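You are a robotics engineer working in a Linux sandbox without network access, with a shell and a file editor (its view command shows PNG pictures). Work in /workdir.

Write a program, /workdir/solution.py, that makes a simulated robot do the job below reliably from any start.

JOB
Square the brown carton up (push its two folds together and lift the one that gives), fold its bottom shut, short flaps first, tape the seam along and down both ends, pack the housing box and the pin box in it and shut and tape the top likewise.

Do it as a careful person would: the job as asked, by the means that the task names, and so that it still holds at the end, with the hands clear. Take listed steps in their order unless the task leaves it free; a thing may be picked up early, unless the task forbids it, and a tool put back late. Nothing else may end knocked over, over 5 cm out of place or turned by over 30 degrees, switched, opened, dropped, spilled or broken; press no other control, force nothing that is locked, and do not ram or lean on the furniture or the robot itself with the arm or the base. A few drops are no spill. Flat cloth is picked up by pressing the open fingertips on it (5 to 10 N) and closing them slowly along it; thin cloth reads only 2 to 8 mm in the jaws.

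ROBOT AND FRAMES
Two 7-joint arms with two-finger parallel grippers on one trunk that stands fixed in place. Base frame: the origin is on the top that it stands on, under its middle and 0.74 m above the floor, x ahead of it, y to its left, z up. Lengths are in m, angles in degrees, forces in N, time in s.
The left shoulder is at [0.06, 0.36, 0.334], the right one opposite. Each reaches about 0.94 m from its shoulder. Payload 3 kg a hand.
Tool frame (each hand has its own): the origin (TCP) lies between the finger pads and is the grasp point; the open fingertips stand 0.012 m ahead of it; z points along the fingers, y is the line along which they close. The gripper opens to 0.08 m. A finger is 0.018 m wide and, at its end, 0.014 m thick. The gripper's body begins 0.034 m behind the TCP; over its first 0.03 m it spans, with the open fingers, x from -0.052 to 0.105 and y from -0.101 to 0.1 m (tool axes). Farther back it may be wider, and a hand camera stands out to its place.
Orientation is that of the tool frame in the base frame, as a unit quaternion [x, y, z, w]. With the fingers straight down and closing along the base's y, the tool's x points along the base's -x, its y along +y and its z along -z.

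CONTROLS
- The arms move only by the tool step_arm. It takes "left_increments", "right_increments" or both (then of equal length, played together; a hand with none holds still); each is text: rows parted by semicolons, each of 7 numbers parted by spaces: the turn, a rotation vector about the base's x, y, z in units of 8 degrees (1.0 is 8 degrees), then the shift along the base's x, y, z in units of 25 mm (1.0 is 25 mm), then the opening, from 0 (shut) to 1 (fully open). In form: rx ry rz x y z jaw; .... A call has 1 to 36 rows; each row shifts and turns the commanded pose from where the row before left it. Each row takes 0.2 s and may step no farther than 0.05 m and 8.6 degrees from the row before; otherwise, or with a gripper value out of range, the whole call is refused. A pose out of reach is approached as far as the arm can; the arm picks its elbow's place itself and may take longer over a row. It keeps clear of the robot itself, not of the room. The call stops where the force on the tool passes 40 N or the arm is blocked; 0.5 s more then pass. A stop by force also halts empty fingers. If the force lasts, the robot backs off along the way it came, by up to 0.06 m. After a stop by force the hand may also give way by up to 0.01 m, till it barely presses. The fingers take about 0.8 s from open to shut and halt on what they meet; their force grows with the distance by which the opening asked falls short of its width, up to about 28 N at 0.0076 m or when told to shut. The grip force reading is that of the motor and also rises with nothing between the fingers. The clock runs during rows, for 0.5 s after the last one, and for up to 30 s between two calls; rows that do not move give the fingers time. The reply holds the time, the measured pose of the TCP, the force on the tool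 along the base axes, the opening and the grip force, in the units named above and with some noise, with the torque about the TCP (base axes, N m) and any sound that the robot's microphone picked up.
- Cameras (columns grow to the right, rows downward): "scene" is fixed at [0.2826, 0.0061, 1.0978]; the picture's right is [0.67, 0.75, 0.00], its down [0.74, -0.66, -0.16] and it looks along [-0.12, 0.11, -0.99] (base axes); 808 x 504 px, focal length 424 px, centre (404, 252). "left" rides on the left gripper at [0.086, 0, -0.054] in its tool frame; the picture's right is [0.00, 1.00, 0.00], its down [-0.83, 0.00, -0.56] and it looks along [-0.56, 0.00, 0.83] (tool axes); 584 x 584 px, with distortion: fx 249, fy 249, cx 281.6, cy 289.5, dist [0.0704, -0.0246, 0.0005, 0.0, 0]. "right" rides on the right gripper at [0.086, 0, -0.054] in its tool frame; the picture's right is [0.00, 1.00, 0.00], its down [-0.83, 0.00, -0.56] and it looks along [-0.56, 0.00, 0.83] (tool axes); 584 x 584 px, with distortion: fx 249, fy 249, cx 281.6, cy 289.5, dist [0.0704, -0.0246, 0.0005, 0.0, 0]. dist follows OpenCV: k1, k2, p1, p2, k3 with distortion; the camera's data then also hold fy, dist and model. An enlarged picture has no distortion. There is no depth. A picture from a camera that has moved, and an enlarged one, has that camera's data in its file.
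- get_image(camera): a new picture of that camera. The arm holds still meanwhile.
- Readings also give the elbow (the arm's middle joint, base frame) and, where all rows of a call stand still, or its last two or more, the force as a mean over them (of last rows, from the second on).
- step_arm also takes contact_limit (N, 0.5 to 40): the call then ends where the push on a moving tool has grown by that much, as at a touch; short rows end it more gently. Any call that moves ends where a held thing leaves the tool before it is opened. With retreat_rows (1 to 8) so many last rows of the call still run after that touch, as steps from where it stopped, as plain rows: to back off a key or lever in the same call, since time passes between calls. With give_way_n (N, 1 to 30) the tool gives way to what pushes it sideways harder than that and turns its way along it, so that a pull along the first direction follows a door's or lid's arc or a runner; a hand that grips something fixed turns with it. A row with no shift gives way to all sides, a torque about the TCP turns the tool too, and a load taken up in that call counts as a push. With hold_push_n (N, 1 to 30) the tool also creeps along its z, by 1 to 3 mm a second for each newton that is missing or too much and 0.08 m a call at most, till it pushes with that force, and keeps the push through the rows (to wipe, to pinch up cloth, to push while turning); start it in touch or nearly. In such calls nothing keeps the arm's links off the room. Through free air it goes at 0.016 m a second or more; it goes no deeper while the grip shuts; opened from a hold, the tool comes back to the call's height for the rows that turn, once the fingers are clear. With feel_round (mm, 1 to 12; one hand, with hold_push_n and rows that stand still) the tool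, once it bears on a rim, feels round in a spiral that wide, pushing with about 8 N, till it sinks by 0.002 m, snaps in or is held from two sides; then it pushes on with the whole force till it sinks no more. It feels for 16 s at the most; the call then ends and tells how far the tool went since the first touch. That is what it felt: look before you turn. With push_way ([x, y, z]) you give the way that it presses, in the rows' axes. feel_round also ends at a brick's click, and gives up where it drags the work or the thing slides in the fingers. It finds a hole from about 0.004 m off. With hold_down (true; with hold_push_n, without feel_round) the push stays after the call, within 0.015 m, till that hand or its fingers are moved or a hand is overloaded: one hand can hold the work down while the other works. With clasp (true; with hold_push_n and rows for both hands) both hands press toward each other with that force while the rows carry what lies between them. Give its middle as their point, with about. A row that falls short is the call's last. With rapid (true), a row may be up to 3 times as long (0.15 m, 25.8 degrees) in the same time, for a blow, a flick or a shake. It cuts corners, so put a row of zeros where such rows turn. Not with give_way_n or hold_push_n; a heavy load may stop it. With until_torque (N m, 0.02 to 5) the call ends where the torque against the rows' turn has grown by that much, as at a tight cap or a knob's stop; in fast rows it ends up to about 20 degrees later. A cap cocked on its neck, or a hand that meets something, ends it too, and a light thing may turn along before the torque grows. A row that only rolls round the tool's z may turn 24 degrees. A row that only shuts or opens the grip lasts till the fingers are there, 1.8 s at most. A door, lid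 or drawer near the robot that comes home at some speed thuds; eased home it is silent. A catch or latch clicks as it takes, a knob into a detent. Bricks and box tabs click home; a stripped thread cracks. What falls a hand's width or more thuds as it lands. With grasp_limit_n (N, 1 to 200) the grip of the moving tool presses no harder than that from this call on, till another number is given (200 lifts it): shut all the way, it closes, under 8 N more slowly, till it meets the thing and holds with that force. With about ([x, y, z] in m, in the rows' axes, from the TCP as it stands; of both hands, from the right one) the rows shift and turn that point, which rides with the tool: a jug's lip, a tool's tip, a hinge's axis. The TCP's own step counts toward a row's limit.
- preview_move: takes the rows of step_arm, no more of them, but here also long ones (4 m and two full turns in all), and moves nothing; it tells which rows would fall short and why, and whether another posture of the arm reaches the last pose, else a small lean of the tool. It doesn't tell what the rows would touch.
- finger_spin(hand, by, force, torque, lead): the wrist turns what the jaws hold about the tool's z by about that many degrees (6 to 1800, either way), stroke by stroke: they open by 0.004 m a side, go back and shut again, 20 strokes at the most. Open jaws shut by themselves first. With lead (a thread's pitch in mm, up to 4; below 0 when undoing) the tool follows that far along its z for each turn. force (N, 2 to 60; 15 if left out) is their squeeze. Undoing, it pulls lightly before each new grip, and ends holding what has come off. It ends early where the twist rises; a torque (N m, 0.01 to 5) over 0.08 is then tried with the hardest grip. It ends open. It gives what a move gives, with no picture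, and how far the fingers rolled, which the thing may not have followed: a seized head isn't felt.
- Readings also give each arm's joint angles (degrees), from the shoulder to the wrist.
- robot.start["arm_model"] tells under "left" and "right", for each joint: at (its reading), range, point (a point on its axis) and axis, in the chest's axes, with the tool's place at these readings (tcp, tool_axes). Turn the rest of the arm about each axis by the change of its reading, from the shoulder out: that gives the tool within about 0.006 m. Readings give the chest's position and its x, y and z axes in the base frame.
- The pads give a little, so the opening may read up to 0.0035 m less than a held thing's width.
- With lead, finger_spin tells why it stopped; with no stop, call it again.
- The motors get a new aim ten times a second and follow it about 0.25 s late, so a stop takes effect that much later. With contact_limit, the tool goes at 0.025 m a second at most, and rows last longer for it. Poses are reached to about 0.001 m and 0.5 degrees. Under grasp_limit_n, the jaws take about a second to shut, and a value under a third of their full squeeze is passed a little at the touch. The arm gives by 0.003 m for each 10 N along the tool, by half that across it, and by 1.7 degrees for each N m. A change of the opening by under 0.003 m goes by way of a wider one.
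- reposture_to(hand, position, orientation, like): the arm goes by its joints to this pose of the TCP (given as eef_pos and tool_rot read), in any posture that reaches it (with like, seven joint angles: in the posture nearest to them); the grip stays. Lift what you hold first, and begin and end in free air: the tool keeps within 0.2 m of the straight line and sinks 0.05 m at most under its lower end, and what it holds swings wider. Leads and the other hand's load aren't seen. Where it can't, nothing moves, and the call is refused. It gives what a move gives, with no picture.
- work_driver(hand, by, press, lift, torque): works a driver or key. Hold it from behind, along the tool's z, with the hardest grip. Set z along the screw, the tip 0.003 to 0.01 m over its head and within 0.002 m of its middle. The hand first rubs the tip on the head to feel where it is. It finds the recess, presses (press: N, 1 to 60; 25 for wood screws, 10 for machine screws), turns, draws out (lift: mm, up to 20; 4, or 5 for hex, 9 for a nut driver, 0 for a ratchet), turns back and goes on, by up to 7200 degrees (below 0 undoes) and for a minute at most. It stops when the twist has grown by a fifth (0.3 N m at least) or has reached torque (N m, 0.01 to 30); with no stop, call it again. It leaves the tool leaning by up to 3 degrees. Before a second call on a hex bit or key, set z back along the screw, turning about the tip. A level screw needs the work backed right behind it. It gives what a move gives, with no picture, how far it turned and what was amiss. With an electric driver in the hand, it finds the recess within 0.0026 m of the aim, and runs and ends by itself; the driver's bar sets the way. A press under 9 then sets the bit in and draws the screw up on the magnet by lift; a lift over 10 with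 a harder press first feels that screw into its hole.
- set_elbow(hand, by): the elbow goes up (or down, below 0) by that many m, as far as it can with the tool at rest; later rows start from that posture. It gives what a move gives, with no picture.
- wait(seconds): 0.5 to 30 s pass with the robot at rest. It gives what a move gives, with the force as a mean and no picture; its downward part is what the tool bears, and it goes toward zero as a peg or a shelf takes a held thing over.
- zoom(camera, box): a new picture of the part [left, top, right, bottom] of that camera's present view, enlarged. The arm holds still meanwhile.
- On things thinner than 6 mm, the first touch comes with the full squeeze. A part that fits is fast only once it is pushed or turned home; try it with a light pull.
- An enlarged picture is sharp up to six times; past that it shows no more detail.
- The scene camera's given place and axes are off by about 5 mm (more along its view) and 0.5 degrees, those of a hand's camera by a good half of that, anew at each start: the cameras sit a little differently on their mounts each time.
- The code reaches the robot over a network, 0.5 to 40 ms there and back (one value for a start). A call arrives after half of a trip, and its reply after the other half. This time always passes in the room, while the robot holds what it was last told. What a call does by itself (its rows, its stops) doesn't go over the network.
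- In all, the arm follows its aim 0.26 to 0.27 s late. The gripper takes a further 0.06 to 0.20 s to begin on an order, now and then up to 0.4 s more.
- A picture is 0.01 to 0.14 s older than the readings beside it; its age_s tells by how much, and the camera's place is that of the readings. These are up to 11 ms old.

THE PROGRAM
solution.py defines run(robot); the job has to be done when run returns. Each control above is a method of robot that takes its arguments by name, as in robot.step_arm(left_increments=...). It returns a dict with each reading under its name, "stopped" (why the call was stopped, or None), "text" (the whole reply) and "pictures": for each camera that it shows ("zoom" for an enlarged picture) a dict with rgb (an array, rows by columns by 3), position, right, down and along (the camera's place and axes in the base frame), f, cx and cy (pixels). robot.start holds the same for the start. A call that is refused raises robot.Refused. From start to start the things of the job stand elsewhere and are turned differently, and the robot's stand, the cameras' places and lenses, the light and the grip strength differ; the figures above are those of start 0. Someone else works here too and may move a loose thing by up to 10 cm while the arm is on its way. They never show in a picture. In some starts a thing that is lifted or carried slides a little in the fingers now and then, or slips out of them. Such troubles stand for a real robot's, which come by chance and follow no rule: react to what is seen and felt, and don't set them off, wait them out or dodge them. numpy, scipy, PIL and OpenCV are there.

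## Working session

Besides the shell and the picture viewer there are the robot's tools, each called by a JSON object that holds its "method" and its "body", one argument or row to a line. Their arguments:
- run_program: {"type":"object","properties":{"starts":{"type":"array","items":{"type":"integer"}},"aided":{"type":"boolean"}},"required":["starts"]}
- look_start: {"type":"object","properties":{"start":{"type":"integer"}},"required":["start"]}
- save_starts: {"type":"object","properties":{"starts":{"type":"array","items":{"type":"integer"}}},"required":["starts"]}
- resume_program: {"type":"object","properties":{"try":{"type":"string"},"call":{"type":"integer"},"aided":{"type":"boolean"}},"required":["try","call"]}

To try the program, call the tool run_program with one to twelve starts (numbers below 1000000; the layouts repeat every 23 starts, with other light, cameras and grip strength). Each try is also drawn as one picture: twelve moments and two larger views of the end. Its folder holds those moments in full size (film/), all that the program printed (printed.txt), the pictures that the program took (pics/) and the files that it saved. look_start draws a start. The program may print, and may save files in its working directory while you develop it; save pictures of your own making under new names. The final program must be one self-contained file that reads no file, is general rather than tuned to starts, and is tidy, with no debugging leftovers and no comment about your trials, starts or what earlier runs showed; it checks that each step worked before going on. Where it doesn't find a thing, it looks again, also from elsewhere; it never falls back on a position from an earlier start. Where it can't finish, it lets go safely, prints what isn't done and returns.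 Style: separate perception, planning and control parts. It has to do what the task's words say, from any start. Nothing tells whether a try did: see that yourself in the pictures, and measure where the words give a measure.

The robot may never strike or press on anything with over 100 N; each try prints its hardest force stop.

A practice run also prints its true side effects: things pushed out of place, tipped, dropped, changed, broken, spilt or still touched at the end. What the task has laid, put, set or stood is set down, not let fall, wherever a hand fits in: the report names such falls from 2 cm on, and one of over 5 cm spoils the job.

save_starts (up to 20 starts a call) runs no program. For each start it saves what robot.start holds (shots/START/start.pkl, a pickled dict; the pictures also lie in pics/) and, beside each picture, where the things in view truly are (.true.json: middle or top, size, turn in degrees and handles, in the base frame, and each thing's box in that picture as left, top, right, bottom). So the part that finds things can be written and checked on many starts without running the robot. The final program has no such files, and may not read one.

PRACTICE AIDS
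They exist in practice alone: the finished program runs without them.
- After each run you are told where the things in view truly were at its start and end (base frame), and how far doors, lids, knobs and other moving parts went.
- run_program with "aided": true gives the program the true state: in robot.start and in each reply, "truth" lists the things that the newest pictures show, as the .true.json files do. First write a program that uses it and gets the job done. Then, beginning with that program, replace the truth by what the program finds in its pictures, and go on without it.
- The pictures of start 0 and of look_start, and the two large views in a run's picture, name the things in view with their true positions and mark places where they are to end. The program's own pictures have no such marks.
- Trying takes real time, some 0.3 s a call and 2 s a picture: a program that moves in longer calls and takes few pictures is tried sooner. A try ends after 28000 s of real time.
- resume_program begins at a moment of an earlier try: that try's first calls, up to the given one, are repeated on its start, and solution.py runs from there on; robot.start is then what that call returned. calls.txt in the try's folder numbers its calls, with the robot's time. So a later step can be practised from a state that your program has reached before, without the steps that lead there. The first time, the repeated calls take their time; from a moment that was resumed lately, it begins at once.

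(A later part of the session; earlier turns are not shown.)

View /workdir/view/a.png

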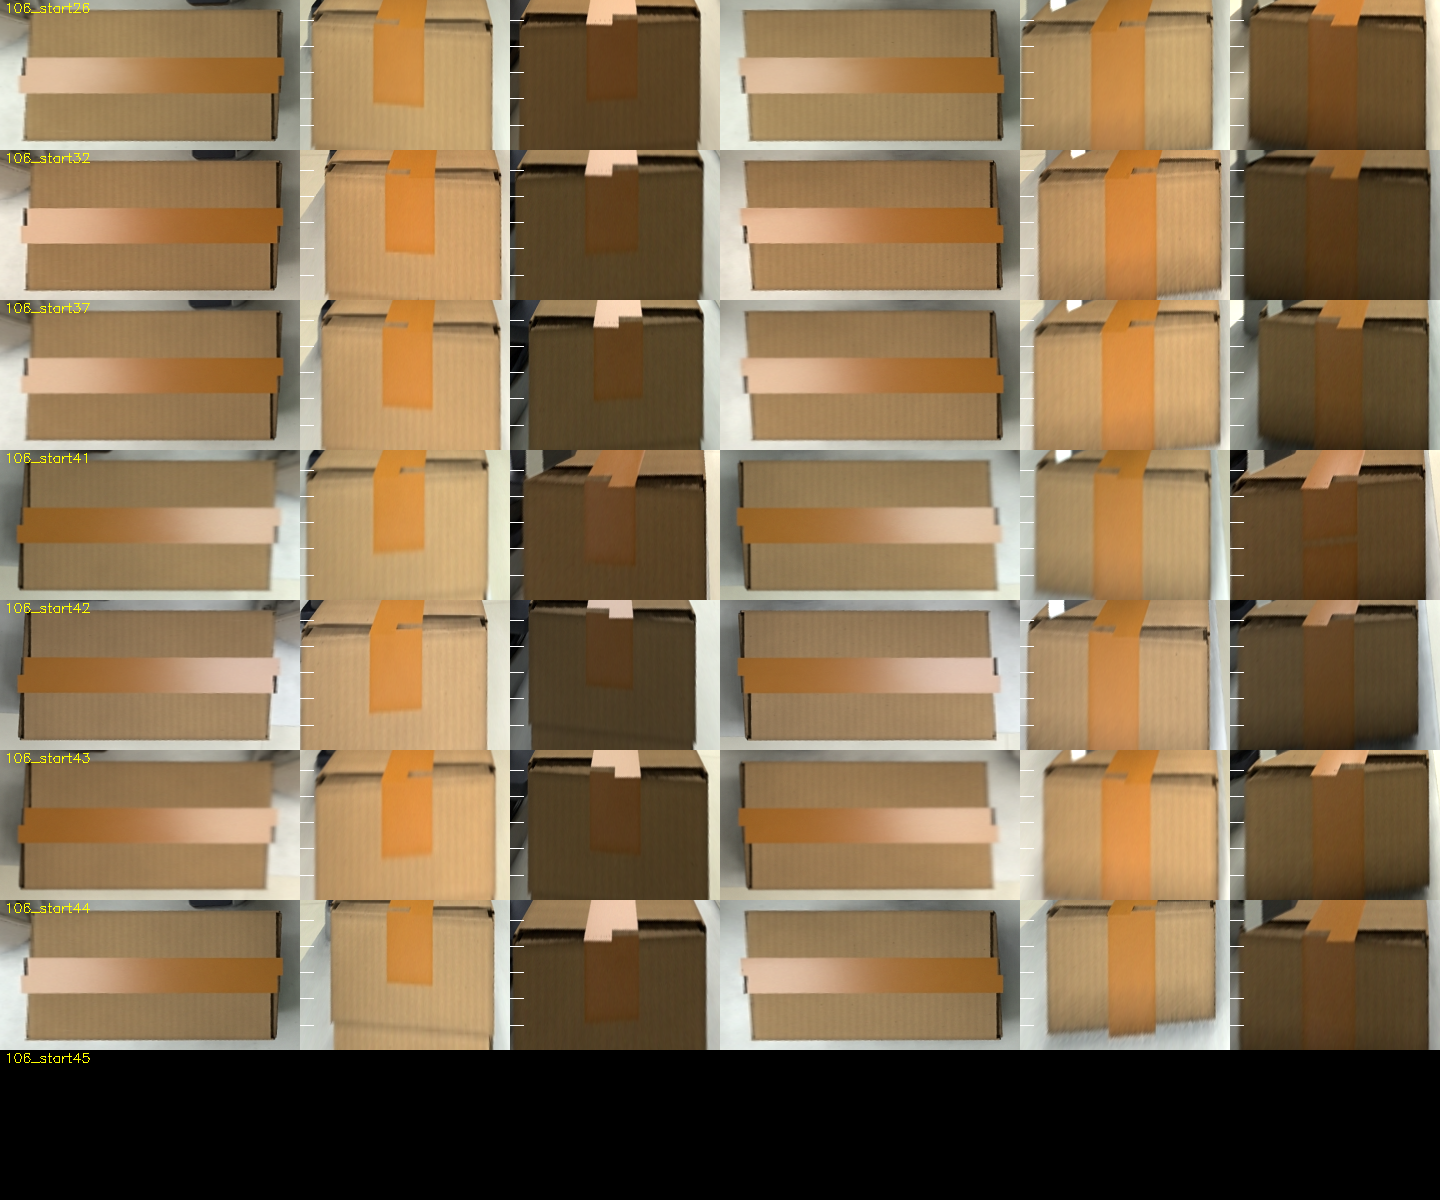

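{"method": "run_program", "body": {
  "starts": [137,153,141,151,149,148,132,135,138,143,146,160]
}}

```text
start 137: the program ran to its end; ended at 1679 s after 771 calls; force stops 0; side effects: none; picture: runs/107_start137/film.png
truly, at the start (base frame, m): housing box middle [0.204, -0.112, 0.015], turned 144.0 degrees; brown carton inside top [0.16, 0.115, 0.089], turned 90.0 degrees; pin box middle [0.017, -0.173, 0.02], turned 66.0 degrees; brown carton back bottom flap middle [0.209, 0.285, 0.012], turned to 0.0 degrees (shut 90.0, open 0.0)
truly, at the end (base frame, m): brown carton middle [0.105, 0.043, 0.052], turned 89.0 degrees; brown carton left top flap middle [0.189, -0.034, 0.095], turned to 95.3 degrees (shut 90.0, open 0.0); brown carton left wall middle [0.19, -0.077, 0.052], turned to 87.7 degrees (shut 90.0, open 0.0); brown carton back top flap middle [0.235, 0.047, 0.103], turned to 90.0 degrees (shut 90.0, open 0.0); brown carton front top flap middle [0.148, 0.042, 0.103], turned to 90.4 degrees (shut 90.0, open 0.0); brown carton back wall middle [0.279, 0.047, 0.052], turned to 92.3 degrees (shut 90.0, open 0.0); brown carton right top flap middle [0.194, 0.124, 0.095], turned to 95.3 degrees (shut 90.0, open 0.0); brown carton right wall middle [0.193, 0.167, 0.052], turned to 87.7 degrees (shut 90.0, open 0.0)
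truly, parts that move: brown carton back bottom flap turns from 90 (shut) to 0 (open) degrees: 0 at the start, 0 to 90.4 on the way, 90 at the end; brown carton left bottom flap turns from 90 (shut) to 0 (open) degrees: 0 at the start, 0 to 165 on the way, 90.6 at the end; brown carton front bottom flap turns from 90 (shut) to 0 (open) degrees: 0 at the start, -1.4 to 90.4 on the way, 90 at the end; brown carton left wall turns from 90 (shut) to 0 (open) degrees: 2 at the start, 2 to 135 on the way, 87.7 at the end; brown carton left top flap turns from 90 (shut) to 0 (open) degrees: 0 at the start, 0 to 164.3 on the way, 95.3 at the end; brown carton front top flap turns from 90 (shut) to 0 (open) degrees: 0 at the start, -1.2 to 90.4 on the way, 90.4 at the end; brown carton back wall turns from 90 (shut) to 0 (open) degrees: 178 at the start, 45 to 178 on the way, 92.3 at the end; brown carton back top flap turns from 90 (shut) to 0 (open) degrees: 0 at the start, -1.4 to 90.4 on the way, 90 at the end
While trying to set the boxes aside: a thing slipped out of the fingers.
== reached 12 call 769 t 1679
real 1720s

start 153: the program ran to its end; ended at 1563 s after 707 calls; force stops 0; side effects: none; picture: runs/107_start153/film.png
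truly, at the start (base frame, m): housing box middle [0.043, 0.199, 0.015], turned -159.0 degrees; brown carton inside top [0.124, -0.112, 0.089], turned -80.0 degrees; pin box middle [0.192, 0.217, 0.02], turned -22.0 degrees; leaflet middle [0.49, -0.091, 0.133], turned -76.0 degrees; clipboard middle [0.5, 0.38, 0.009], turned -84.0 degrees; brown carton back top flap middle [0.289, -0.256, 0.012], turned to 0.0 degrees (shut 90.0, open 0.0); red tape gun middle [0.246, -0.492, 0.029], turned 3.0 degrees; brown carton back wall middle [0.196, -0.272, 0.012], turned to 178.0 degrees (shut 90.0, open 0.0); brown carton front top flap middle [0.26, -0.088, 0.002], turned to 0.0 degrees (shut 90.0, open 0.0)
truly, at the end (base frame, m): brown carton middle [0.273, -0.022, 0.052], turned -92.0 degrees; brown carton left top flap middle [0.191, 0.057, 0.095], turned to 94.9 degrees (shut 90.0, open 0.0); brown carton left wall middle [0.191, 0.1, 0.052], turned to 87.8 degrees (shut 90.0, open 0.0); brown carton front top flap middle [0.23, -0.02, 0.103], turned to 90.4 degrees (shut 90.0, open 0.0); brown carton back top flap middle [0.142, -0.023, 0.103], turned to 90.3 degrees (shut 90.0, open 0.0); brown carton back wall middle [0.099, -0.021, 0.052], turned to 92.2 degrees (shut 90.0, open 0.0); brown carton right top flap middle [0.181, -0.1, 0.096], turned to 93.9 degrees (shut 90.0, open 0.0); brown carton right wall middle [0.181, -0.143, 0.052], turned to 87.8 degrees (shut 90.0, open 0.0); leaflet middle [0.49, -0.091, 0.133], turned -76.0 degrees; clipboard middle [0.5, 0.38, 0.009], turned -84.0 degrees
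truly, parts that move: brown carton back top flap turns from 90 (shut) to 0 (open) degrees: 0 at the start, -2.1 to 90.4 on the way, 90.3 at the end; brown carton back wall turns from 90 (shut) to 0 (open) degrees: 178 at the start, 45 to 178 on the way, 92.2 at the end; brown carton front top flap turns from 90 (shut) to 0 (open) degrees: 0 at the start, -0.5 to 90.4 on the way, 90.4 at the end; brown carton left top flap turns from 90 (shut) to 0 (open) degrees: 0 at the start, -0.8 to 164.5 on the way, 94.9 at the end; brown carton left wall turns from 90 (shut) to 0 (open) degrees: 2 at the start, 2 to 135 on the way, 87.8 at the end; brown carton left bottom flap turns from 90 (shut) to 0 (open) degrees: 0 at the start, -0.2 to 160.7 on the way, 89.7 at the end; brown carton front bottom flap turns from 90 (shut) to 0 (open) degrees: 0 at the start, -2.2 to 90.3 on the way, 90 at the end; brown carton back bottom flap turns from 90 (shut) to 0 (open) degrees: 0 at the start, 0 to 90.4 on the way, 90 at the end
== reached 12 call 707 t 1563
real 1620s

start 141: the program ran to its end; ended at 1690 s after 790 calls; force stops 0; side effects: none; picture: runs/107_start141/film.png
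truly, at the start (base frame, m): housing box middle [0.066, 0.174, 0.015], turned 157.0 degrees; brown carton inside top [0.101, -0.061, 0.089], turned -100.0 degrees; pin box middle [0.243, 0.132, 0.02], turned -16.0 degrees; leaflet middle [0.559, -0.073, 0.133], turned -87.0 degrees; clipboard middle [0.5, 0.38, 0.009], turned -84.0 degrees
truly, at the end (base frame, m): brown carton middle [0.27, -0.025, 0.052], turned -93.0 degrees; brown carton left top flap middle [0.188, 0.055, 0.095], turned to 95.9 degrees (shut 90.0, open 0.0); brown carton left wall middle [0.188, 0.097, 0.052], turned to 87.9 degrees (shut 90.0, open 0.0); brown carton front top flap middle [0.227, -0.023, 0.103], turned to 90.4 degrees (shut 90.0, open 0.0); brown carton back top flap middle [0.139, -0.025, 0.103], turned to 90.4 degrees (shut 90.0, open 0.0); brown carton back wall middle [0.096, -0.023, 0.052], turned to 92.1 degrees (shut 90.0, open 0.0); brown carton right top flap middle [0.178, -0.103, 0.095], turned to 95.8 degrees (shut 90.0, open 0.0); brown carton right wall middle [0.178, -0.146, 0.052], turned to 87.9 degrees (shut 90.0, open 0.0); leaflet middle [0.559, -0.073, 0.133], turned -87.0 degrees; clipboard middle [0.5, 0.38, 0.009], turned -84.0 degrees
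truly, parts that move: brown carton left top flap turns from 90 (shut) to 0 (open) degrees: 0 at the start, -2 to 165.5 on the way, 95.9 at the end; brown carton left wall turns from 90 (shut) to 0 (open) degrees: 2 at the start, 2 to 135 on the way, 87.9 at the end; brown carton front top flap turns from 90 (shut) to 0 (open) degrees: 0 at the start, -0.8 to 90.4 on the way, 90.4 at the end; brown carton left bottom flap turns from 90 (shut) to 0 (open) degrees: 0 at the start, -0.4 to 168.3 on the way, 91.1 at the end; brown carton front bottom flap turns from 90 (shut) to 0 (open) degrees: 0 at the start, -1 to 90.4 on the way, 90 at the end; brown carton back top flap turns from 90 (shut) to 0 (open) degrees: 0 at the start, -2.2 to 90.4 on the way, 90.4 at the end; brown carton back wall turns from 90 (shut) to 0 (open) degrees: 178 at the start, 45 to 178 on the way, 92.1 at the end; brown carton back bottom flap turns from 90 (shut) to 0 (open) degrees: 0 at the start, 0 to 90.3 on the way, 90 at the end
While trying to pack the boxes: a thing slipped out of the fingers.
While trying to pack the boxes: a thing slipped out of the fingers.
== reached 12 call 790 t 1690
real 1735s

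start 151: the program ran to its end; ended at 1563 s after 717 calls; force stops 0; side effects: none; picture: runs/107_start151/film.png
truly, at the start (base frame, m): housing box middle [0.233, 0.171, 0.015], turned -90.0 degrees; brown carton inside top [0.084, -0.088, 0.089], turned -86.0 degrees; pin box middle [0.039, 0.197, 0.02], turned 114.0 degrees; leaflet middle [0.453, -0.284, 0.133], turned -93.0 degrees; clipboard middle [0.5, 0.38, 0.009], turned -84.0 degrees; brown carton back top flap middle [0.235, -0.247, 0.012], turned to 0.0 degrees (shut 90.0, open 0.0); brown carton front top flap middle [0.222, -0.077, 0.002], turned to 0.0 degrees (shut 90.0, open 0.0); brown carton left top flap middle [0.216, -0.042, 0.009], turned to 0.0 degrees (shut 90.0, open 0.0)
truly, at the end (base frame, m): brown carton middle [0.27, -0.027, 0.052], turned -95.0 degrees; brown carton left top flap middle [0.192, 0.056, 0.095], turned to 96.1 degrees (shut 90.0, open 0.0); brown carton left wall middle [0.194, 0.099, 0.052], turned to 87.7 degrees (shut 90.0, open 0.0); brown carton front top flap middle [0.227, -0.023, 0.103], turned to 90.4 degrees (shut 90.0, open 0.0); brown carton back top flap middle [0.14, -0.022, 0.103], turned to 90.4 degrees (shut 90.0, open 0.0); brown carton back wall middle [0.097, -0.018, 0.052], turned to 92.3 degrees (shut 90.0, open 0.0); brown carton right top flap middle [0.175, -0.101, 0.095], turned to 95.1 degrees (shut 90.0, open 0.0); brown carton right wall middle [0.173, -0.144, 0.052], turned to 87.7 degrees (shut 90.0, open 0.0); clipboard middle [0.5, 0.38, 0.009], turned -84.0 degrees
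truly, parts that move: brown carton back top flap turns from 90 (shut) to 0 (open) degrees: 0 at the start, 0 to 90.4 on the way, 90.4 at the end; brown carton front top flap turns from 90 (shut) to 0 (open) degrees: 0 at the start, -1 to 90.4 on the way, 90.4 at the end; brown carton left top flap turns from 90 (shut) to 0 (open) degrees: 0 at the start, 0 to 165.7 on the way, 96.1 at the end; brown carton left wall turns from 90 (shut) to 0 (open) degrees: 2 at the start, 2 to 135 on the way, 87.7 at the end; brown carton left bottom flap turns from 90 (shut) to 0 (open) degrees: 0 at the start, -0.7 to 165.7 on the way, 91 at the end; brown carton front bottom flap turns from 90 (shut) to 0 (open) degrees: 0 at the start, -0.9 to 90.4 on the way, 90 at the end; brown carton back wall turns from 90 (shut) to 0 (open) degrees: 178 at the start, 45 to 178 on the way, 92.3 at the end; brown carton back bottom flap turns from 90 (shut) to 0 (open) degrees: 0 at the start, 0 to 90.4 on the way, 90 at the end
While trying to set the boxes aside: a finger met something beside the housing box.
== reached 12 call 715 t 1563
real 1764s

start 149: the program ran to its end; ended at 1615 s after 761 calls; force stops 0; side effects: none; picture: runs/107_start149/film.png
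truly, at the start (base frame, m): housing box middle [0.047, 0.132, 0.015], turned -116.0 degrees; brown carton inside top [0.159, -0.106, 0.089], turned -77.0 degrees; pin box middle [0.181, 0.184, 0.02], turned 161.0 degrees; leaflet middle [0.471, -0.053, 0.133], turned -87.0 degrees; brown carton back top flap middle [0.332, -0.239, 0.012], turned to 0.0 degrees (shut 90.0, open 0.0); clipboard middle [0.5, 0.38, 0.009], turned -84.0 degrees; brown carton back wall middle [0.241, -0.261, 0.012], turned to 178.0 degrees (shut 90.0, open 0.0); brown carton front top flap middle [0.293, -0.074, 0.002], turned to 0.0 degrees (shut 90.0, open 0.0); brown carton left top flap middle [0.282, -0.041, 0.009], turned to 0.0 degrees (shut 90.0, open 0.0)
truly, at the end (base frame, m): brown carton middle [0.271, -0.024, 0.052], turned -94.0 degrees; brown carton left top flap middle [0.192, 0.058, 0.096], turned to 94.3 degrees (shut 90.0, open 0.0); brown carton left wall middle [0.193, 0.101, 0.052], turned to 88.0 degrees (shut 90.0, open 0.0); brown carton front top flap middle [0.228, -0.021, 0.103], turned to 90.4 degrees (shut 90.0, open 0.0); brown carton back top flap middle [0.141, -0.02, 0.103], turned to 90.4 degrees (shut 90.0, open 0.0); brown carton back wall middle [0.098, -0.017, 0.052], turned to 92.0 degrees (shut 90.0, open 0.0); brown carton right top flap middle [0.177, -0.099, 0.096], turned to 94.7 degrees (shut 90.0, open 0.0); brown carton right wall middle [0.176, -0.142, 0.052], turned to 88.0 degrees (shut 90.0, open 0.0); leaflet middle [0.471, -0.053, 0.133], turned -87.0 degrees; clipboard middle [0.5, 0.38, 0.009], turned -84.0 degrees
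truly, parts that move: brown carton back top flap turns from 90 (shut) to 0 (open) degrees: 0 at the start, 0 to 90.4 on the way, 90.4 at the end; brown carton back wall turns from 90 (shut) to 0 (open) degrees: 178 at the start, 45 to 178 on the way, 92 at the end; brown carton front top flap turns from 90 (shut) to 0 (open) degrees: 0 at the start, -1.1 to 90.4 on the way, 90.4 at the end; brown carton left top flap turns from 90 (shut) to 0 (open) degrees: 0 at the start, -1 to 165.9 on the way, 94.3 at the end; brown carton left wall turns from 90 (shut) to 0 (open) degrees: 2 at the start, 2 to 135 on the way, 88 at the end; brown carton left bottom flap turns from 90 (shut) to 0 (open) degrees: 0 at the start, -0.8 to 164 on the way, 89.7 at the end; brown carton front bottom flap turns from 90 (shut) to 0 (open) degrees: 0 at the start, -1.7 to 90.4 on the way, 90 at the end; brown carton back bottom flap turns from 90 (shut) to 0 (open) degrees: 0 at the start, 0 to 90.4 on the way, 90 at the end
== reached 12 call 759 t 1615
real 1731s

start 148: the program ran to its end; ended at 1689 s after 791 calls; force stops 0; side effects: none; picture: runs/107_start148/film.png
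truly, at the start (base frame, m): housing box middle [0.036, 0.171, 0.015], turned -114.0 degrees; pin box middle [0.229, 0.111, 0.02], turned 126.0 degrees; clipboard middle [0.5, 0.28, 0.009], turned -84.0 degrees; leaflet middle [0.498, -0.187, 0.133], turned -78.0 degrees; red tape gun middle [0.227, -0.554, 0.029], turned 27.0 degrees; brown carton right top flap middle [0.276, -0.304, 0.005], turned to -0.0 degrees (shut 90.0, open 0.0)
truly, at the end (base frame, m): brown carton middle [0.272, -0.025, 0.052], turned -95.0 degrees; brown carton left top flap middle [0.194, 0.058, 0.095], turned to 95.0 degrees (shut 90.0, open 0.0); brown carton left wall middle [0.196, 0.101, 0.052], turned to 88.0 degrees (shut 90.0, open 0.0); brown carton front top flap middle [0.229, -0.021, 0.103], turned to 90.3 degrees (shut 90.0, open 0.0); brown carton back top flap middle [0.142, -0.019, 0.103], turned to 90.4 degrees (shut 90.0, open 0.0); brown carton back wall middle [0.099, -0.015, 0.052], turned to 92.0 degrees (shut 90.0, open 0.0); brown carton right top flap middle [0.177, -0.099, 0.095], turned to 95.5 degrees (shut 90.0, open 0.0); brown carton right wall middle [0.174, -0.142, 0.052], turned to 88.0 degrees (shut 90.0, open 0.0); clipboard middle [0.5, 0.28, 0.009], turned -84.0 degrees; leaflet middle [0.498, -0.187, 0.133], turned -78.0 degrees
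truly, parts that move: brown carton right top flap turns from 90 (shut) to 0 (open) degrees: -0 at the start, -0 to 165.1 on the way, 95.5 at the end; brown carton left top flap turns from 90 (shut) to 0 (open) degrees: 0 at the start, -0.9 to 166.2 on the way, 95 at the end; brown carton front top flap turns from 90 (shut) to 0 (open) degrees: 0 at the start, -0.9 to 90.4 on the way, 90.3 at the end; brown carton left wall turns from 90 (shut) to 0 (open) degrees: 2 at the start, 2 to 135 on the way, 88 at the end; brown carton left bottom flap turns from 90 (shut) to 0 (open) degrees: 0 at the start, -0.1 to 168 on the way, 89.7 at the end; brown carton front bottom flap turns from 90 (shut) to 0 (open) degrees: 0 at the start, -1.3 to 90.4 on the way, 90 at the end; brown carton back top flap turns from 90 (shut) to 0 (open) degrees: 0 at the start, -0.7 to 90.4 on the way, 90.4 at the end; brown carton back wall turns from 90 (shut) to 0 (open) degrees: 178 at the start, 45 to 178 on the way, 92 at the end
While trying to fold the bottom's short flaps: a finger met the carton's rim.
While trying to pack the boxes: a thing slipped out of the fingers.
== reached 12 call 788 t 1689
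real 1832s

start 132: the program ran to its end; ended at 1621 s after 749 calls; force stops 0; side effects: none; picture: runs/107_start132/film.png
truly, at the start (base frame, m): housing box middle [0.164, -0.151, 0.015], turned 116.0 degrees; brown carton inside top [0.16, 0.115, 0.089], turned 90.0 degrees; pin box middle [0.038, -0.199, 0.02], turned 83.0 degrees; brown carton back bottom flap middle [0.209, 0.285, 0.012], turned to 0.0 degrees (shut 90.0, open 0.0)
truly, at the end (base frame, m): brown carton middle [0.104, 0.042, 0.052], turned 90.0 degrees; brown carton left top flap middle [0.189, -0.034, 0.098], turned to 91.4 degrees (shut 90.0, open 0.0); brown carton left wall middle [0.19, -0.077, 0.052], turned to 87.8 degrees (shut 90.0, open 0.0); brown carton back top flap middle [0.235, 0.048, 0.103], turned to 90.0 degrees (shut 90.0, open 0.0); brown carton front top flap middle [0.148, 0.042, 0.103], turned to 90.3 degrees (shut 90.0, open 0.0); brown carton back wall middle [0.278, 0.047, 0.052], turned to 92.2 degrees (shut 90.0, open 0.0); brown carton right top flap middle [0.193, 0.124, 0.095], turned to 96.0 degrees (shut 90.0, open 0.0); brown carton right wall middle [0.192, 0.167, 0.052], turned to 87.8 degrees (shut 90.0, open 0.0)
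truly, parts that move: brown carton back bottom flap turns from 90 (shut) to 0 (open) degrees: 0 at the start, -0.4 to 90.4 on the way, 90 at the end; brown carton left bottom flap turns from 90 (shut) to 0 (open) degrees: 0 at the start, 0 to 167.8 on the way, 89.7 at the end; brown carton front bottom flap turns from 90 (shut) to 0 (open) degrees: 0 at the start, -1.2 to 90.3 on the way, 90 at the end; brown carton left wall turns from 90 (shut) to 0 (open) degrees: 2 at the start, 2 to 135 on the way, 87.8 at the end; brown carton left top flap turns from 90 (shut) to 0 (open) degrees: 0 at the start, 0 to 167.7 on the way, 91.4 at the end; brown carton front top flap turns from 90 (shut) to 0 (open) degrees: 0 at the start, -0.6 to 90.3 on the way, 90.3 at the end; brown carton back wall turns from 90 (shut) to 0 (open) degrees: 178 at the start, 45 to 178 on the way, 92.2 at the end; brown carton back top flap turns from 90 (shut) to 0 (open) degrees: 0 at the start, -1.5 to 90.4 on the way, 90 at the end
== reached 12 call 745 t 1620
real 1703s

start 135: the program ran to its end; ended at 1599 s after 731 calls; force stops 0; side effects: none; picture: runs/107_start135/film.png
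truly, at the start (base frame, m): housing box middle [0.183, -0.152, 0.015], turned 82.0 degrees; brown carton inside top [0.16, 0.115, 0.089], turned 90.0 degrees; pin box middle [0.004, -0.157, 0.02], turned -166.0 degrees; brown carton back bottom flap middle [0.209, 0.285, 0.012], turned to 0.0 degrees (shut 90.0, open 0.0)
truly, at the end (base frame, m): brown carton middle [0.105, 0.042, 0.052], turned 89.0 degrees; brown carton left top flap middle [0.189, -0.035, 0.096], turned to 94.4 degrees (shut 90.0, open 0.0); brown carton left wall middle [0.191, -0.078, 0.052], turned to 87.7 degrees (shut 90.0, open 0.0); brown carton back top flap middle [0.235, 0.047, 0.103], turned to 90.1 degrees (shut 90.0, open 0.0); brown carton front top flap middle [0.148, 0.041, 0.103], turned to 90.4 degrees (shut 90.0, open 0.0); brown carton back wall middle [0.279, 0.046, 0.052], turned to 92.3 degrees (shut 90.0, open 0.0); brown carton right top flap middle [0.194, 0.123, 0.095], turned to 95.0 degrees (shut 90.0, open 0.0); brown carton right wall middle [0.193, 0.166, 0.052], turned to 87.7 degrees (shut 90.0, open 0.0)
truly, parts that move: brown carton back bottom flap turns from 90 (shut) to 0 (open) degrees: 0 at the start, -1.7 to 90.4 on the way, 90 at the end; brown carton left bottom flap turns from 90 (shut) to 0 (open) degrees: 0 at the start, 0 to 164.7 on the way, 89.7 at the end; brown carton front bottom flap turns from 90 (shut) to 0 (open) degrees: 0 at the start, 0 to 90.4 on the way, 90 at the end; brown carton left wall turns from 90 (shut) to 0 (open) degrees: 2 at the start, 2 to 135 on the way, 87.7 at the end; brown carton left top flap turns from 90 (shut) to 0 (open) degrees: 0 at the start, -1 to 165.7 on the way, 94.4 at the end; brown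 carton front top flap turns from 90 (shut) to 0 (open) degrees: 0 at the start, -1.5 to 90.4 on the way, 90.4 at the end; brown carton back top flap turns from 90 (shut) to 0 (open) degrees: 0 at the start, -0.4 to 90.4 on the way, 90.1 at the end; brown carton back wall turns from 90 (shut) to 0 (open) degrees: 178 at the start, 45 to 178 on the way, 92.3 at the end
== reached 12 call 729 t 1599
real 1701s

start 138: the program ran to its end; ended at 1598 s after 726 calls; force stops 0; side effects: none; picture: runs/107_start138/film.png
truly, at the start (base frame, m): housing box middle [0.196, -0.172, 0.015], turned -57.0 degrees; brown carton inside top [0.16, 0.165, 0.089], turned 90.0 degrees; pin box middle [0.043, -0.122, 0.02], turned -80.0 degrees; brown carton back bottom flap middle [0.209, 0.335, 0.012], turned to 0.0 degrees (shut 90.0, open 0.0); brown carton back wall middle [0.115, 0.335, 0.012], turned to 178.0 degrees (shut 90.0, open 0.0); brown carton front bottom flap middle [0.209, 0.165, 0.002], turned to 0.0 degrees (shut 90.0, open 0.0)
truly, at the end (base frame, m): brown carton middle [0.105, 0.039, 0.052], turned 90.0 degrees; brown carton left top flap middle [0.19, -0.037, 0.095], turned to 95.4 degrees (shut 90.0, open 0.0); brown carton left wall middle [0.192, -0.08, 0.052], turned to 87.7 degrees (shut 90.0, open 0.0); brown carton back top flap middle [0.235, 0.045, 0.103], turned to 90.0 degrees (shut 90.0, open 0.0); brown carton front top flap middle [0.148, 0.039, 0.103], turned to 90.4 degrees (shut 90.0, open 0.0); brown carton back wall middle [0.279, 0.045, 0.052], turned to 92.3 degrees (shut 90.0, open 0.0); brown carton right top flap middle [0.194, 0.121, 0.096], turned to 94.1 degrees (shut 90.0, open 0.0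); brown carton right wall middle [0.192, 0.164, 0.052], turned to 87.7 degrees (shut 90.0, open 0.0)
truly, parts that move: brown carton back bottom flap turns from 90 (shut) to 0 (open) degrees: 0 at the start, -1.6 to 90.3 on the way, 90 at the end; brown carton back wall turns from 90 (shut) to 0 (open) degrees: 178 at the start, 45 to 178 on the way, 92.3 at the end; brown carton front bottom flap turns from 90 (shut) to 0 (open) degrees: 0 at the start, -0.7 to 90.4 on the way, 90 at the end; brown carton left bottom flap turns from 90 (shut) to 0 (open) degrees: 0 at the start, 0 to 168.1 on the way, 90.7 at the end; brown carton left wall turns from 90 (shut) to 0 (open) degrees: 2 at the start, 2 to 135 on the way, 87.7 at the end; brown carton left top flap turns from 90 (shut) to 0 (open) degrees: 0 at the start, -1.1 to 164.1 on the way, 95.4 at the end; brown carton front top flap turns from 90 (shut) to 0 (open) degrees: 0 at the start, -0.1 to 90.4 on the way, 90.4 at the end; brown carton back top flap turns from 90 (shut) to 0 (open) degrees: 0 at the start, -1.9 to 90.4 on the way, 90 at the end
== reached 12 call 725 t 1598
real 1632s

start 143: the program ran to its end; ended at 1560 s after 723 calls; force stops 0; side effects: none; picture: runs/107_start143/film.png
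truly, at the start (base frame, m): brown carton middle [0.144, -0.174, 0.002], turned -89.0 degrees; housing box middle [0.067, 0.124, 0.015], turned -100.0 degrees; brown carton inside top [0.1, -0.174, 0.089], turned -89.0 degrees; pin box middle [0.343, 0.044, 0.02], turned -138.0 degrees; leaflet middle [0.523, -0.193, 0.133], turned -91.0 degrees; red tape gun middle [0.243, -0.575, 0.029], turned -3.0 degrees; brown carton back top flap middle [0.24, -0.342, 0.012], turned to 0.0 degrees (shut 90.0, open 0.0); brown carton left top flap middle [0.234, -0.137, 0.009], turned to 0.0 degrees (shut 90.0, open 0.0); brown carton front top flap middle [0.238, -0.172, 0.002], turned to 0.0 degrees (shut 90.0, open 0.0)
truly, at the end (base frame, m): brown carton middle [0.272, -0.022, 0.052], turned -94.0 degrees; brown carton left top flap middle [0.192, 0.06, 0.097], turned to 93.3 degrees (shut 90.0, open 0.0); brown carton left wall middle [0.194, 0.103, 0.052], turned to 87.9 degrees (shut 90.0, open 0.0); brown carton front top flap middle [0.229, -0.019, 0.103], turned to 90.3 degrees (shut 90.0, open 0.0); brown carton back top flap middle [0.141, -0.018, 0.103], turned to 90.4 degrees (shut 90.0, open 0.0); brown carton back wall middle [0.098, -0.015, 0.052], turned to 92.1 degrees (shut 90.0, open 0.0); brown carton right top flap middle [0.178, -0.097, 0.096], turned to 94.0 degrees (shut 90.0, open 0.0); brown carton right wall middle [0.176, -0.14, 0.052], turned to 87.9 degrees (shut 90.0, open 0.0); clipboard middle [0.5, 0.28, 0.009], turned -84.0 degrees; leaflet middle [0.523, -0.193, 0.133], turned -91.0 degrees
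truly, parts that move: brown carton back top flap turns from 90 (shut) to 0 (open) degrees: 0 at the start, -0.3 to 90.4 on the way, 90.4 at the end; brown carton left top flap turns from 90 (shut) to 0 (open) degrees: 0 at the start, -2 to 167.2 on the way, 93.3 at the end; brown carton front top flap turns from 90 (shut) to 0 (open) degrees: 0 at the start, -1.2 to 90.4 on the way, 90.3 at the end; brown carton left wall turns from 90 (shut) to 0 (open) degrees: 2 at the start, 2 to 135 on the way, 87.9 at the end; brown carton left bottom flap turns from 90 (shut) to 0 (open) degrees: 0 at the start, -0.8 to 164.8 on the way, 89.7 at the end; brown carton front bottom flap turns from 90 (shut) to 0 (open) degrees: 0 at the start, -0.9 to 90.4 on the way, 90 at the end; brown carton back wall turns from 90 (shut) to 0 (open) degrees: 178 at the start, 45 to 178 on the way, 92.1 at the end; brown carton back bottom flap turns from 90 (shut) to 0 (open) degrees: 0 at the start, -0.3 to 90.4 on the way, 90 at the end
== reached 12 call 722 t 1560
real 1701s

start 146: the program ran to its end; ended at 1653 s after 766 calls; force stops 0; side effects: none; picture: runs/107_start146/film.png
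truly, at the start (base frame, m): housing box middle [0.197, -0.1, 0.015], turned 80.0 degrees; brown carton inside top [0.16, 0.115, 0.089], turned 90.0 degrees; pin box middle [0.054, -0.152, 0.02], turned 176.0 degrees; brown carton back bottom flap middle [0.209, 0.285, 0.012], turned to 0.0 degrees (shut 90.0, open 0.0)
truly, at the end (base frame, m): brown carton middle [0.105, 0.037, 0.052], turned 90.0 degrees; brown carton left top flap middle [0.191, -0.039, 0.095], turned to 95.6 degrees (shut 90.0, open 0.0); brown carton left wall middle [0.192, -0.082, 0.052], turned to 87.8 degrees (shut 90.0, open 0.0); brown carton back top flap middle [0.236, 0.043, 0.103], turned to 89.9 degrees (shut 90.0, open 0.0); brown carton front top flap middle [0.148, 0.037, 0.103], turned to 90.4 degrees (shut 90.0, open 0.0); brown carton back wall middle [0.279, 0.044, 0.052], turned to 92.2 degrees (shut 90.0, open 0.0); brown carton right top flap middle [0.193, 0.119, 0.096], turned to 94.1 degrees (shut 90.0, open 0.0); brown carton right wall middle [0.192, 0.162, 0.052], turned to 87.8 degrees (shut 90.0, open 0.0)
truly, parts that move: brown carton back bottom flap turns from 90 (shut) to 0 (open) degrees: 0 at the start, -1.5 to 90.3 on the way, 90 at the end; brown carton left bottom flap turns from 90 (shut) to 0 (open) degrees: 0 at the start, 0 to 165.2 on the way, 89.7 at the end; brown carton front bottom flap turns from 90 (shut) to 0 (open) degrees: 0 at the start, 0 to 90.4 on the way, 90 at the end; brown carton left wall turns from 90 (shut) to 0 (open) degrees: 2 at the start, 2 to 135 on the way, 87.8 at the end; brown carton left top flap turns from 90 (shut) to 0 (open) degrees: 0 at the start, -0.9 to 165.1 on the way, 95.6 at the end; brown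 carton front top flap turns from 90 (shut) to 0 (open) degrees: 0 at the start, -1 to 90.4 on the way, 90.4 at the end; brown carton back wall turns from 90 (shut) to 0 (open) degrees: 178 at the start, 45 to 178 on the way, 92.2 at the end; brown carton back top flap turns from 90 (shut) to 0 (open) degrees: 0 at the start, -1.9 to 90.4 on the way, 89.9 at the end
== reached 12 call 764 t 1654
real 1716s

start 160: the program ran to its end; ended at 1723 s after 809 calls; force stops 0; side effects: none; picture: runs/107_start160/film.png
truly, at the start (base frame, m): housing box middle [0.204, -0.112, 0.015], turned 144.0 degrees; brown carton inside top [0.16, 0.115, 0.089], turned 90.0 degrees; pin box middle [0.017, -0.173, 0.02], turned 66.0 degrees; brown carton back bottom flap middle [0.209, 0.285, 0.012], turned to 0.0 degrees (shut 90.0, open 0.0)
truly, at the end (base frame, m): brown carton middle [0.105, 0.045, 0.052], turned 89.0 degrees; brown carton left top flap middle [0.188, -0.033, 0.095], turned to 95.2 degrees (shut 90.0, open 0.0); brown carton left wall middle [0.189, -0.076, 0.052], turned to 87.8 degrees (shut 90.0, open 0.0); brown carton back top flap middle [0.235, 0.048, 0.103], turned to 90.0 degrees (shut 90.0, open 0.0); brown carton front top flap middle [0.148, 0.044, 0.103], turned to 90.4 degrees (shut 90.0, open 0.0); brown carton back wall middle [0.278, 0.047, 0.052], turned to 92.2 degrees (shut 90.0, open 0.0); brown carton right top flap middle [0.195, 0.125, 0.094], turned to 96.8 degrees (shut 90.0, open 0.0); brown carton right wall middle [0.194, 0.168, 0.052], turned to 87.8 degrees (shut 90.0, open 0.0)
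truly, parts that move: brown carton back bottom flap turns from 90 (shut) to 0 (open) degrees: 0 at the start, -1.5 to 90.4 on the way, 90 at the end; brown carton left bottom flap turns from 90 (shut) to 0 (open) degrees: 0 at the start, 0 to 165.4 on the way, 89.7 at the end; brown carton left wall turns from 90 (shut) to 0 (open) degrees: 2 at the start, 2 to 135 on the way, 87.8 at the end; brown carton front bottom flap turns from 90 (shut) to 0 (open) degrees: 0 at the start, -0.8 to 90.4 on the way, 90 at the end; brown carton left top flap turns from 90 (shut) to 0 (open) degrees: 0 at the start, -0.1 to 165.9 on the way, 95.2 at the end; brown carton front top flap turns from 90 (shut) to 0 (open) degrees: 0 at the start, -0.3 to 90.4 on the way, 90.4 at the end; brown carton back wall turns from 90 (shut) to 0 (open) degrees: 178 at the start, 45 to 178 on the way, 92.2 at the end; brown carton back top flap turns from 90 (shut) to 0 (open) degrees: 0 at the start, -1.6 to 90.4 on the way, 90 at the end
While trying to pack the boxes: a finger met something beside the pin box.
== reached 12 call 806 t 1723
real 1781s
```

```bash
cd /workdir; cp -r src src_ctx18; python3 dev/ends.py 107; python3 -c "
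from PIL import Image
im=Image.open('view/a.png'); print(im.size)
w,h=im.size
im.crop((0,0,w,h//2)).save('view/a1.png'); im.crop((0,h//2,w,h)).save('view/a2.png')"; for d in runs/107_*; do echo $d; grep -n -i "while trying\|refus" $d/log.txt | cut -c1-200; done
```

```text
(1440, 1800)
runs/107_start132
216:   [315] REFUSED reposture_to it found no way there; nothing moved left [-38, -3, -30, 160, -117, -16, -98] [-15, -9, -47, 162, -72, 23, -95] jm:11.856 dex:0.012 base:0.078@0/10 s41-5 self:0.051@7
260:   [366] REFUSED reposture_to it found no way there; nothing moved right [-70, 66, 144, 52, 18, 96, -48] [-71, 76, 159, 11, 4, 106, -36] jm:5.000 dex:0.004 base:0.248@9/10 s8-3 self:0.269@9/10 s12
263:   [380] REFUSED reposture_to it found no way there; nothing moved left [-70, -10, 25, 162, 91, 3, 6] [-89, 17, 39, 159, 132, -26, 7] jm:7.391 dex:0.005 base:0.022 base:0.013@9/10 s35-5 self:0.105
504:   [716] REFUSED reposture_to it found no way there; nothing moved left [-24, 23, 96, 135, 86, 14, 31] [-48, 9, 122, 156, 114, -28, 0] jm:5.000 dex:0.016 carton:0.023 base:0.154@9/10 s24-6 self:0.
runs/107_start135
260:   [374] REFUSED reposture_to it found no way there; nothing moved right [-36, 62, 149, 93, 9, 74, -60] [-17, 73, 142, 53, 20, 77, -63] jm:15.300 dex:0.052 base:0.247@9/10 s8-3 self:0.297@0/10 s12
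487:   [703] REFUSED reposture_to it found no way there; nothing moved left [-28, 24, 91, 138, 84, 14, 20] [-54, 11, 115, 161, 111, -28, -17] jm:5.000 dex:0.017 base:0.128@9/10 s24-6 self:0.084@9/10 s
runs/107_start137
19:While trying to set the boxes aside: a thing slipped out of the fingers.
490:   [700] REFUSED reposture_to it found no way there; nothing moved right [0, -40, 0, 100, 0, 80, -20] [34, -62, 9, 130, -16, 48, -46] jm:36.936 dex:0.122 base:0.264@9/10 s7-3 self:0.239@9/10 s12-3
514:   [737] REFUSED reposture_to it found no way there; nothing moved left [-36, 27, 100, 140, 77, 12, 26] [-66, 14, 129, 162, 102, -28, -8] jm:5.000 dex:0.010 base:0.150@9/10 s24-6 self:0.091@9/10 s
runs/107_start138
208:   [295] REFUSED reposture_to it found no way there; nothing moved left [-18, 29, -57, 147, -151, -26, -89] [-31, -25, -37, 152, -159, -15, -84] jm:5.000 dex:0.030 base:0.061@0/10 s35-5 self:0.111
runs/107_start141
341:While trying to pack the boxes: a thing slipped out of the fingers.
358:While trying to pack the boxes: a thing slipped out of the fingers.
runs/107_start143
243:   [317] REFUSED reposture_to it found no way there; nothing moved right [-31, -33, 40, 150, -97, -14, 98] [-24, -7, 67, 130, -50, -2, 90] jm:19.000 dex:0.010 base:0.199@0/10 s13-3 self:0.105@0/10
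runs/107_start146
489:   [700] REFUSED reposture_to it found no way there; nothing moved right [0, -40, 0, 100, 0, 80, -20] [40, -65, 6, 128, -21, 57, -32] jm:34.213 dex:0.122 base:0.263@9/10 s7-3 self:0.238@9/10 s12-3
518:   [735] REFUSED reposture_to it found no way there; nothing moved left [-28, 23, 92, 138, 86, 14, 22] [-56, 11, 117, 161, 111, -28, -14] jm:5.000 dex:0.018 base:0.126@9/10 s24-6 self:0.083@9/10 s
runs/107_start148
129:While trying to fold the bottom's short flaps: a finger met the carton's rim.
232:   [333] REFUSED reposture_to it found no way there; nothing moved right [-74, 16, -4, 152, -139, -20, 34] [-81, -30, -25, 154, -123, 3, 22] jm:12.500 dex:0.010 base:0.076@0/10 s24-1 self:0.104@9/
361:While trying to pack the boxes: a thing slipped out of the fingers.
489:   [700] REFUSED reposture_to it found no way there; nothing moved right [-78, 16, 0, 151, -142, -20, 37] [-65, -33, 28, 148, -106, -23, -14] jm:9.875 dex:0.029 base:0.077@0/10 s24-1 self:0.132@9/
538:   [759] REFUSED reposture_to it found no way there; nothing moved right [-51, -6, -5, 165, -84, 21, 32] [-73, 1, -6, 169, -124, -17, 48] jm:5.000 dex:0.009 base:0.051@9/10 s24-1 self:0.050@8/10 s
runs/107_start149
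258:   [358] REFUSED reposture_to it found no way there; nothing moved left [32, -32, 48, 156, 20, 27, 20] [61, -74, 1, 137, 18, 25, -12] jm:18.100 dex:0.112 post:0.030 other:0.006 base:0.195@0/10 s20
476:   [667] REFUSED reposture_to it found no way there; nothing moved right [-94, 10, 6, 164, -127, -14, 24] [-57, 24, 13, 114, -73, 15, 43] jm:10.100 dex:0.016 base:0.020 base:0.036@0/10 s24-1 self:
runs/107_start151
17:While trying to set the boxes aside: a finger met something beside the housing box.
468:   [631] REFUSED reposture_to it found no way there; nothing moved right [27, -34, -92, 168, 111, -22, -195] [24, -20, -71, 145, 98, -3, -144] jm:6.000 dex:0.021 base:0.008 base:0.024@0/10 s24-1 s
518:   [689] REFUSED reposture_to it found no way there; nothing moved right [-76, -14, 19, 165, -89, 20, -27] [-96, 11, 0, 163, -132, -16, 20] jm:8.800 dex:0.011 base:0.010 base:0.026@9/10 s24-1 self
runs/107_start153
runs/107_start160
260:   [368] REFUSED reposture_to it found no way there; nothing moved right [-36, 61, 149, 93, 9, 74, -59] [-18, 73, 142, 52, 21, 77, -62] jm:15.400 dex:0.051 base:0.247@9/10 s8-3 self:0.298@0/10 s12
340:While trying to pack the boxes: a finger met something beside the pin box.
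486:   [709] REFUSED reposture_to it found no way there; nothing moved left [-4, 30, -67, 156, -135, -16, -83] [-15, -23, -46, 165, -159, -14, -83] jm:5.000 dex:0.020 base:0.013@3/10 s35-5 self:0.037@
534:   [778] REFUSED reposture_to it found no way there; nothing moved left [-21, 19, 80, 139, 95, 10, 13] [-43, 10, 106, 158, 116, -28, -18] jm:5.000 dex:0.026 carton:0.026 base:0.125@9/10 s24-6 self
```

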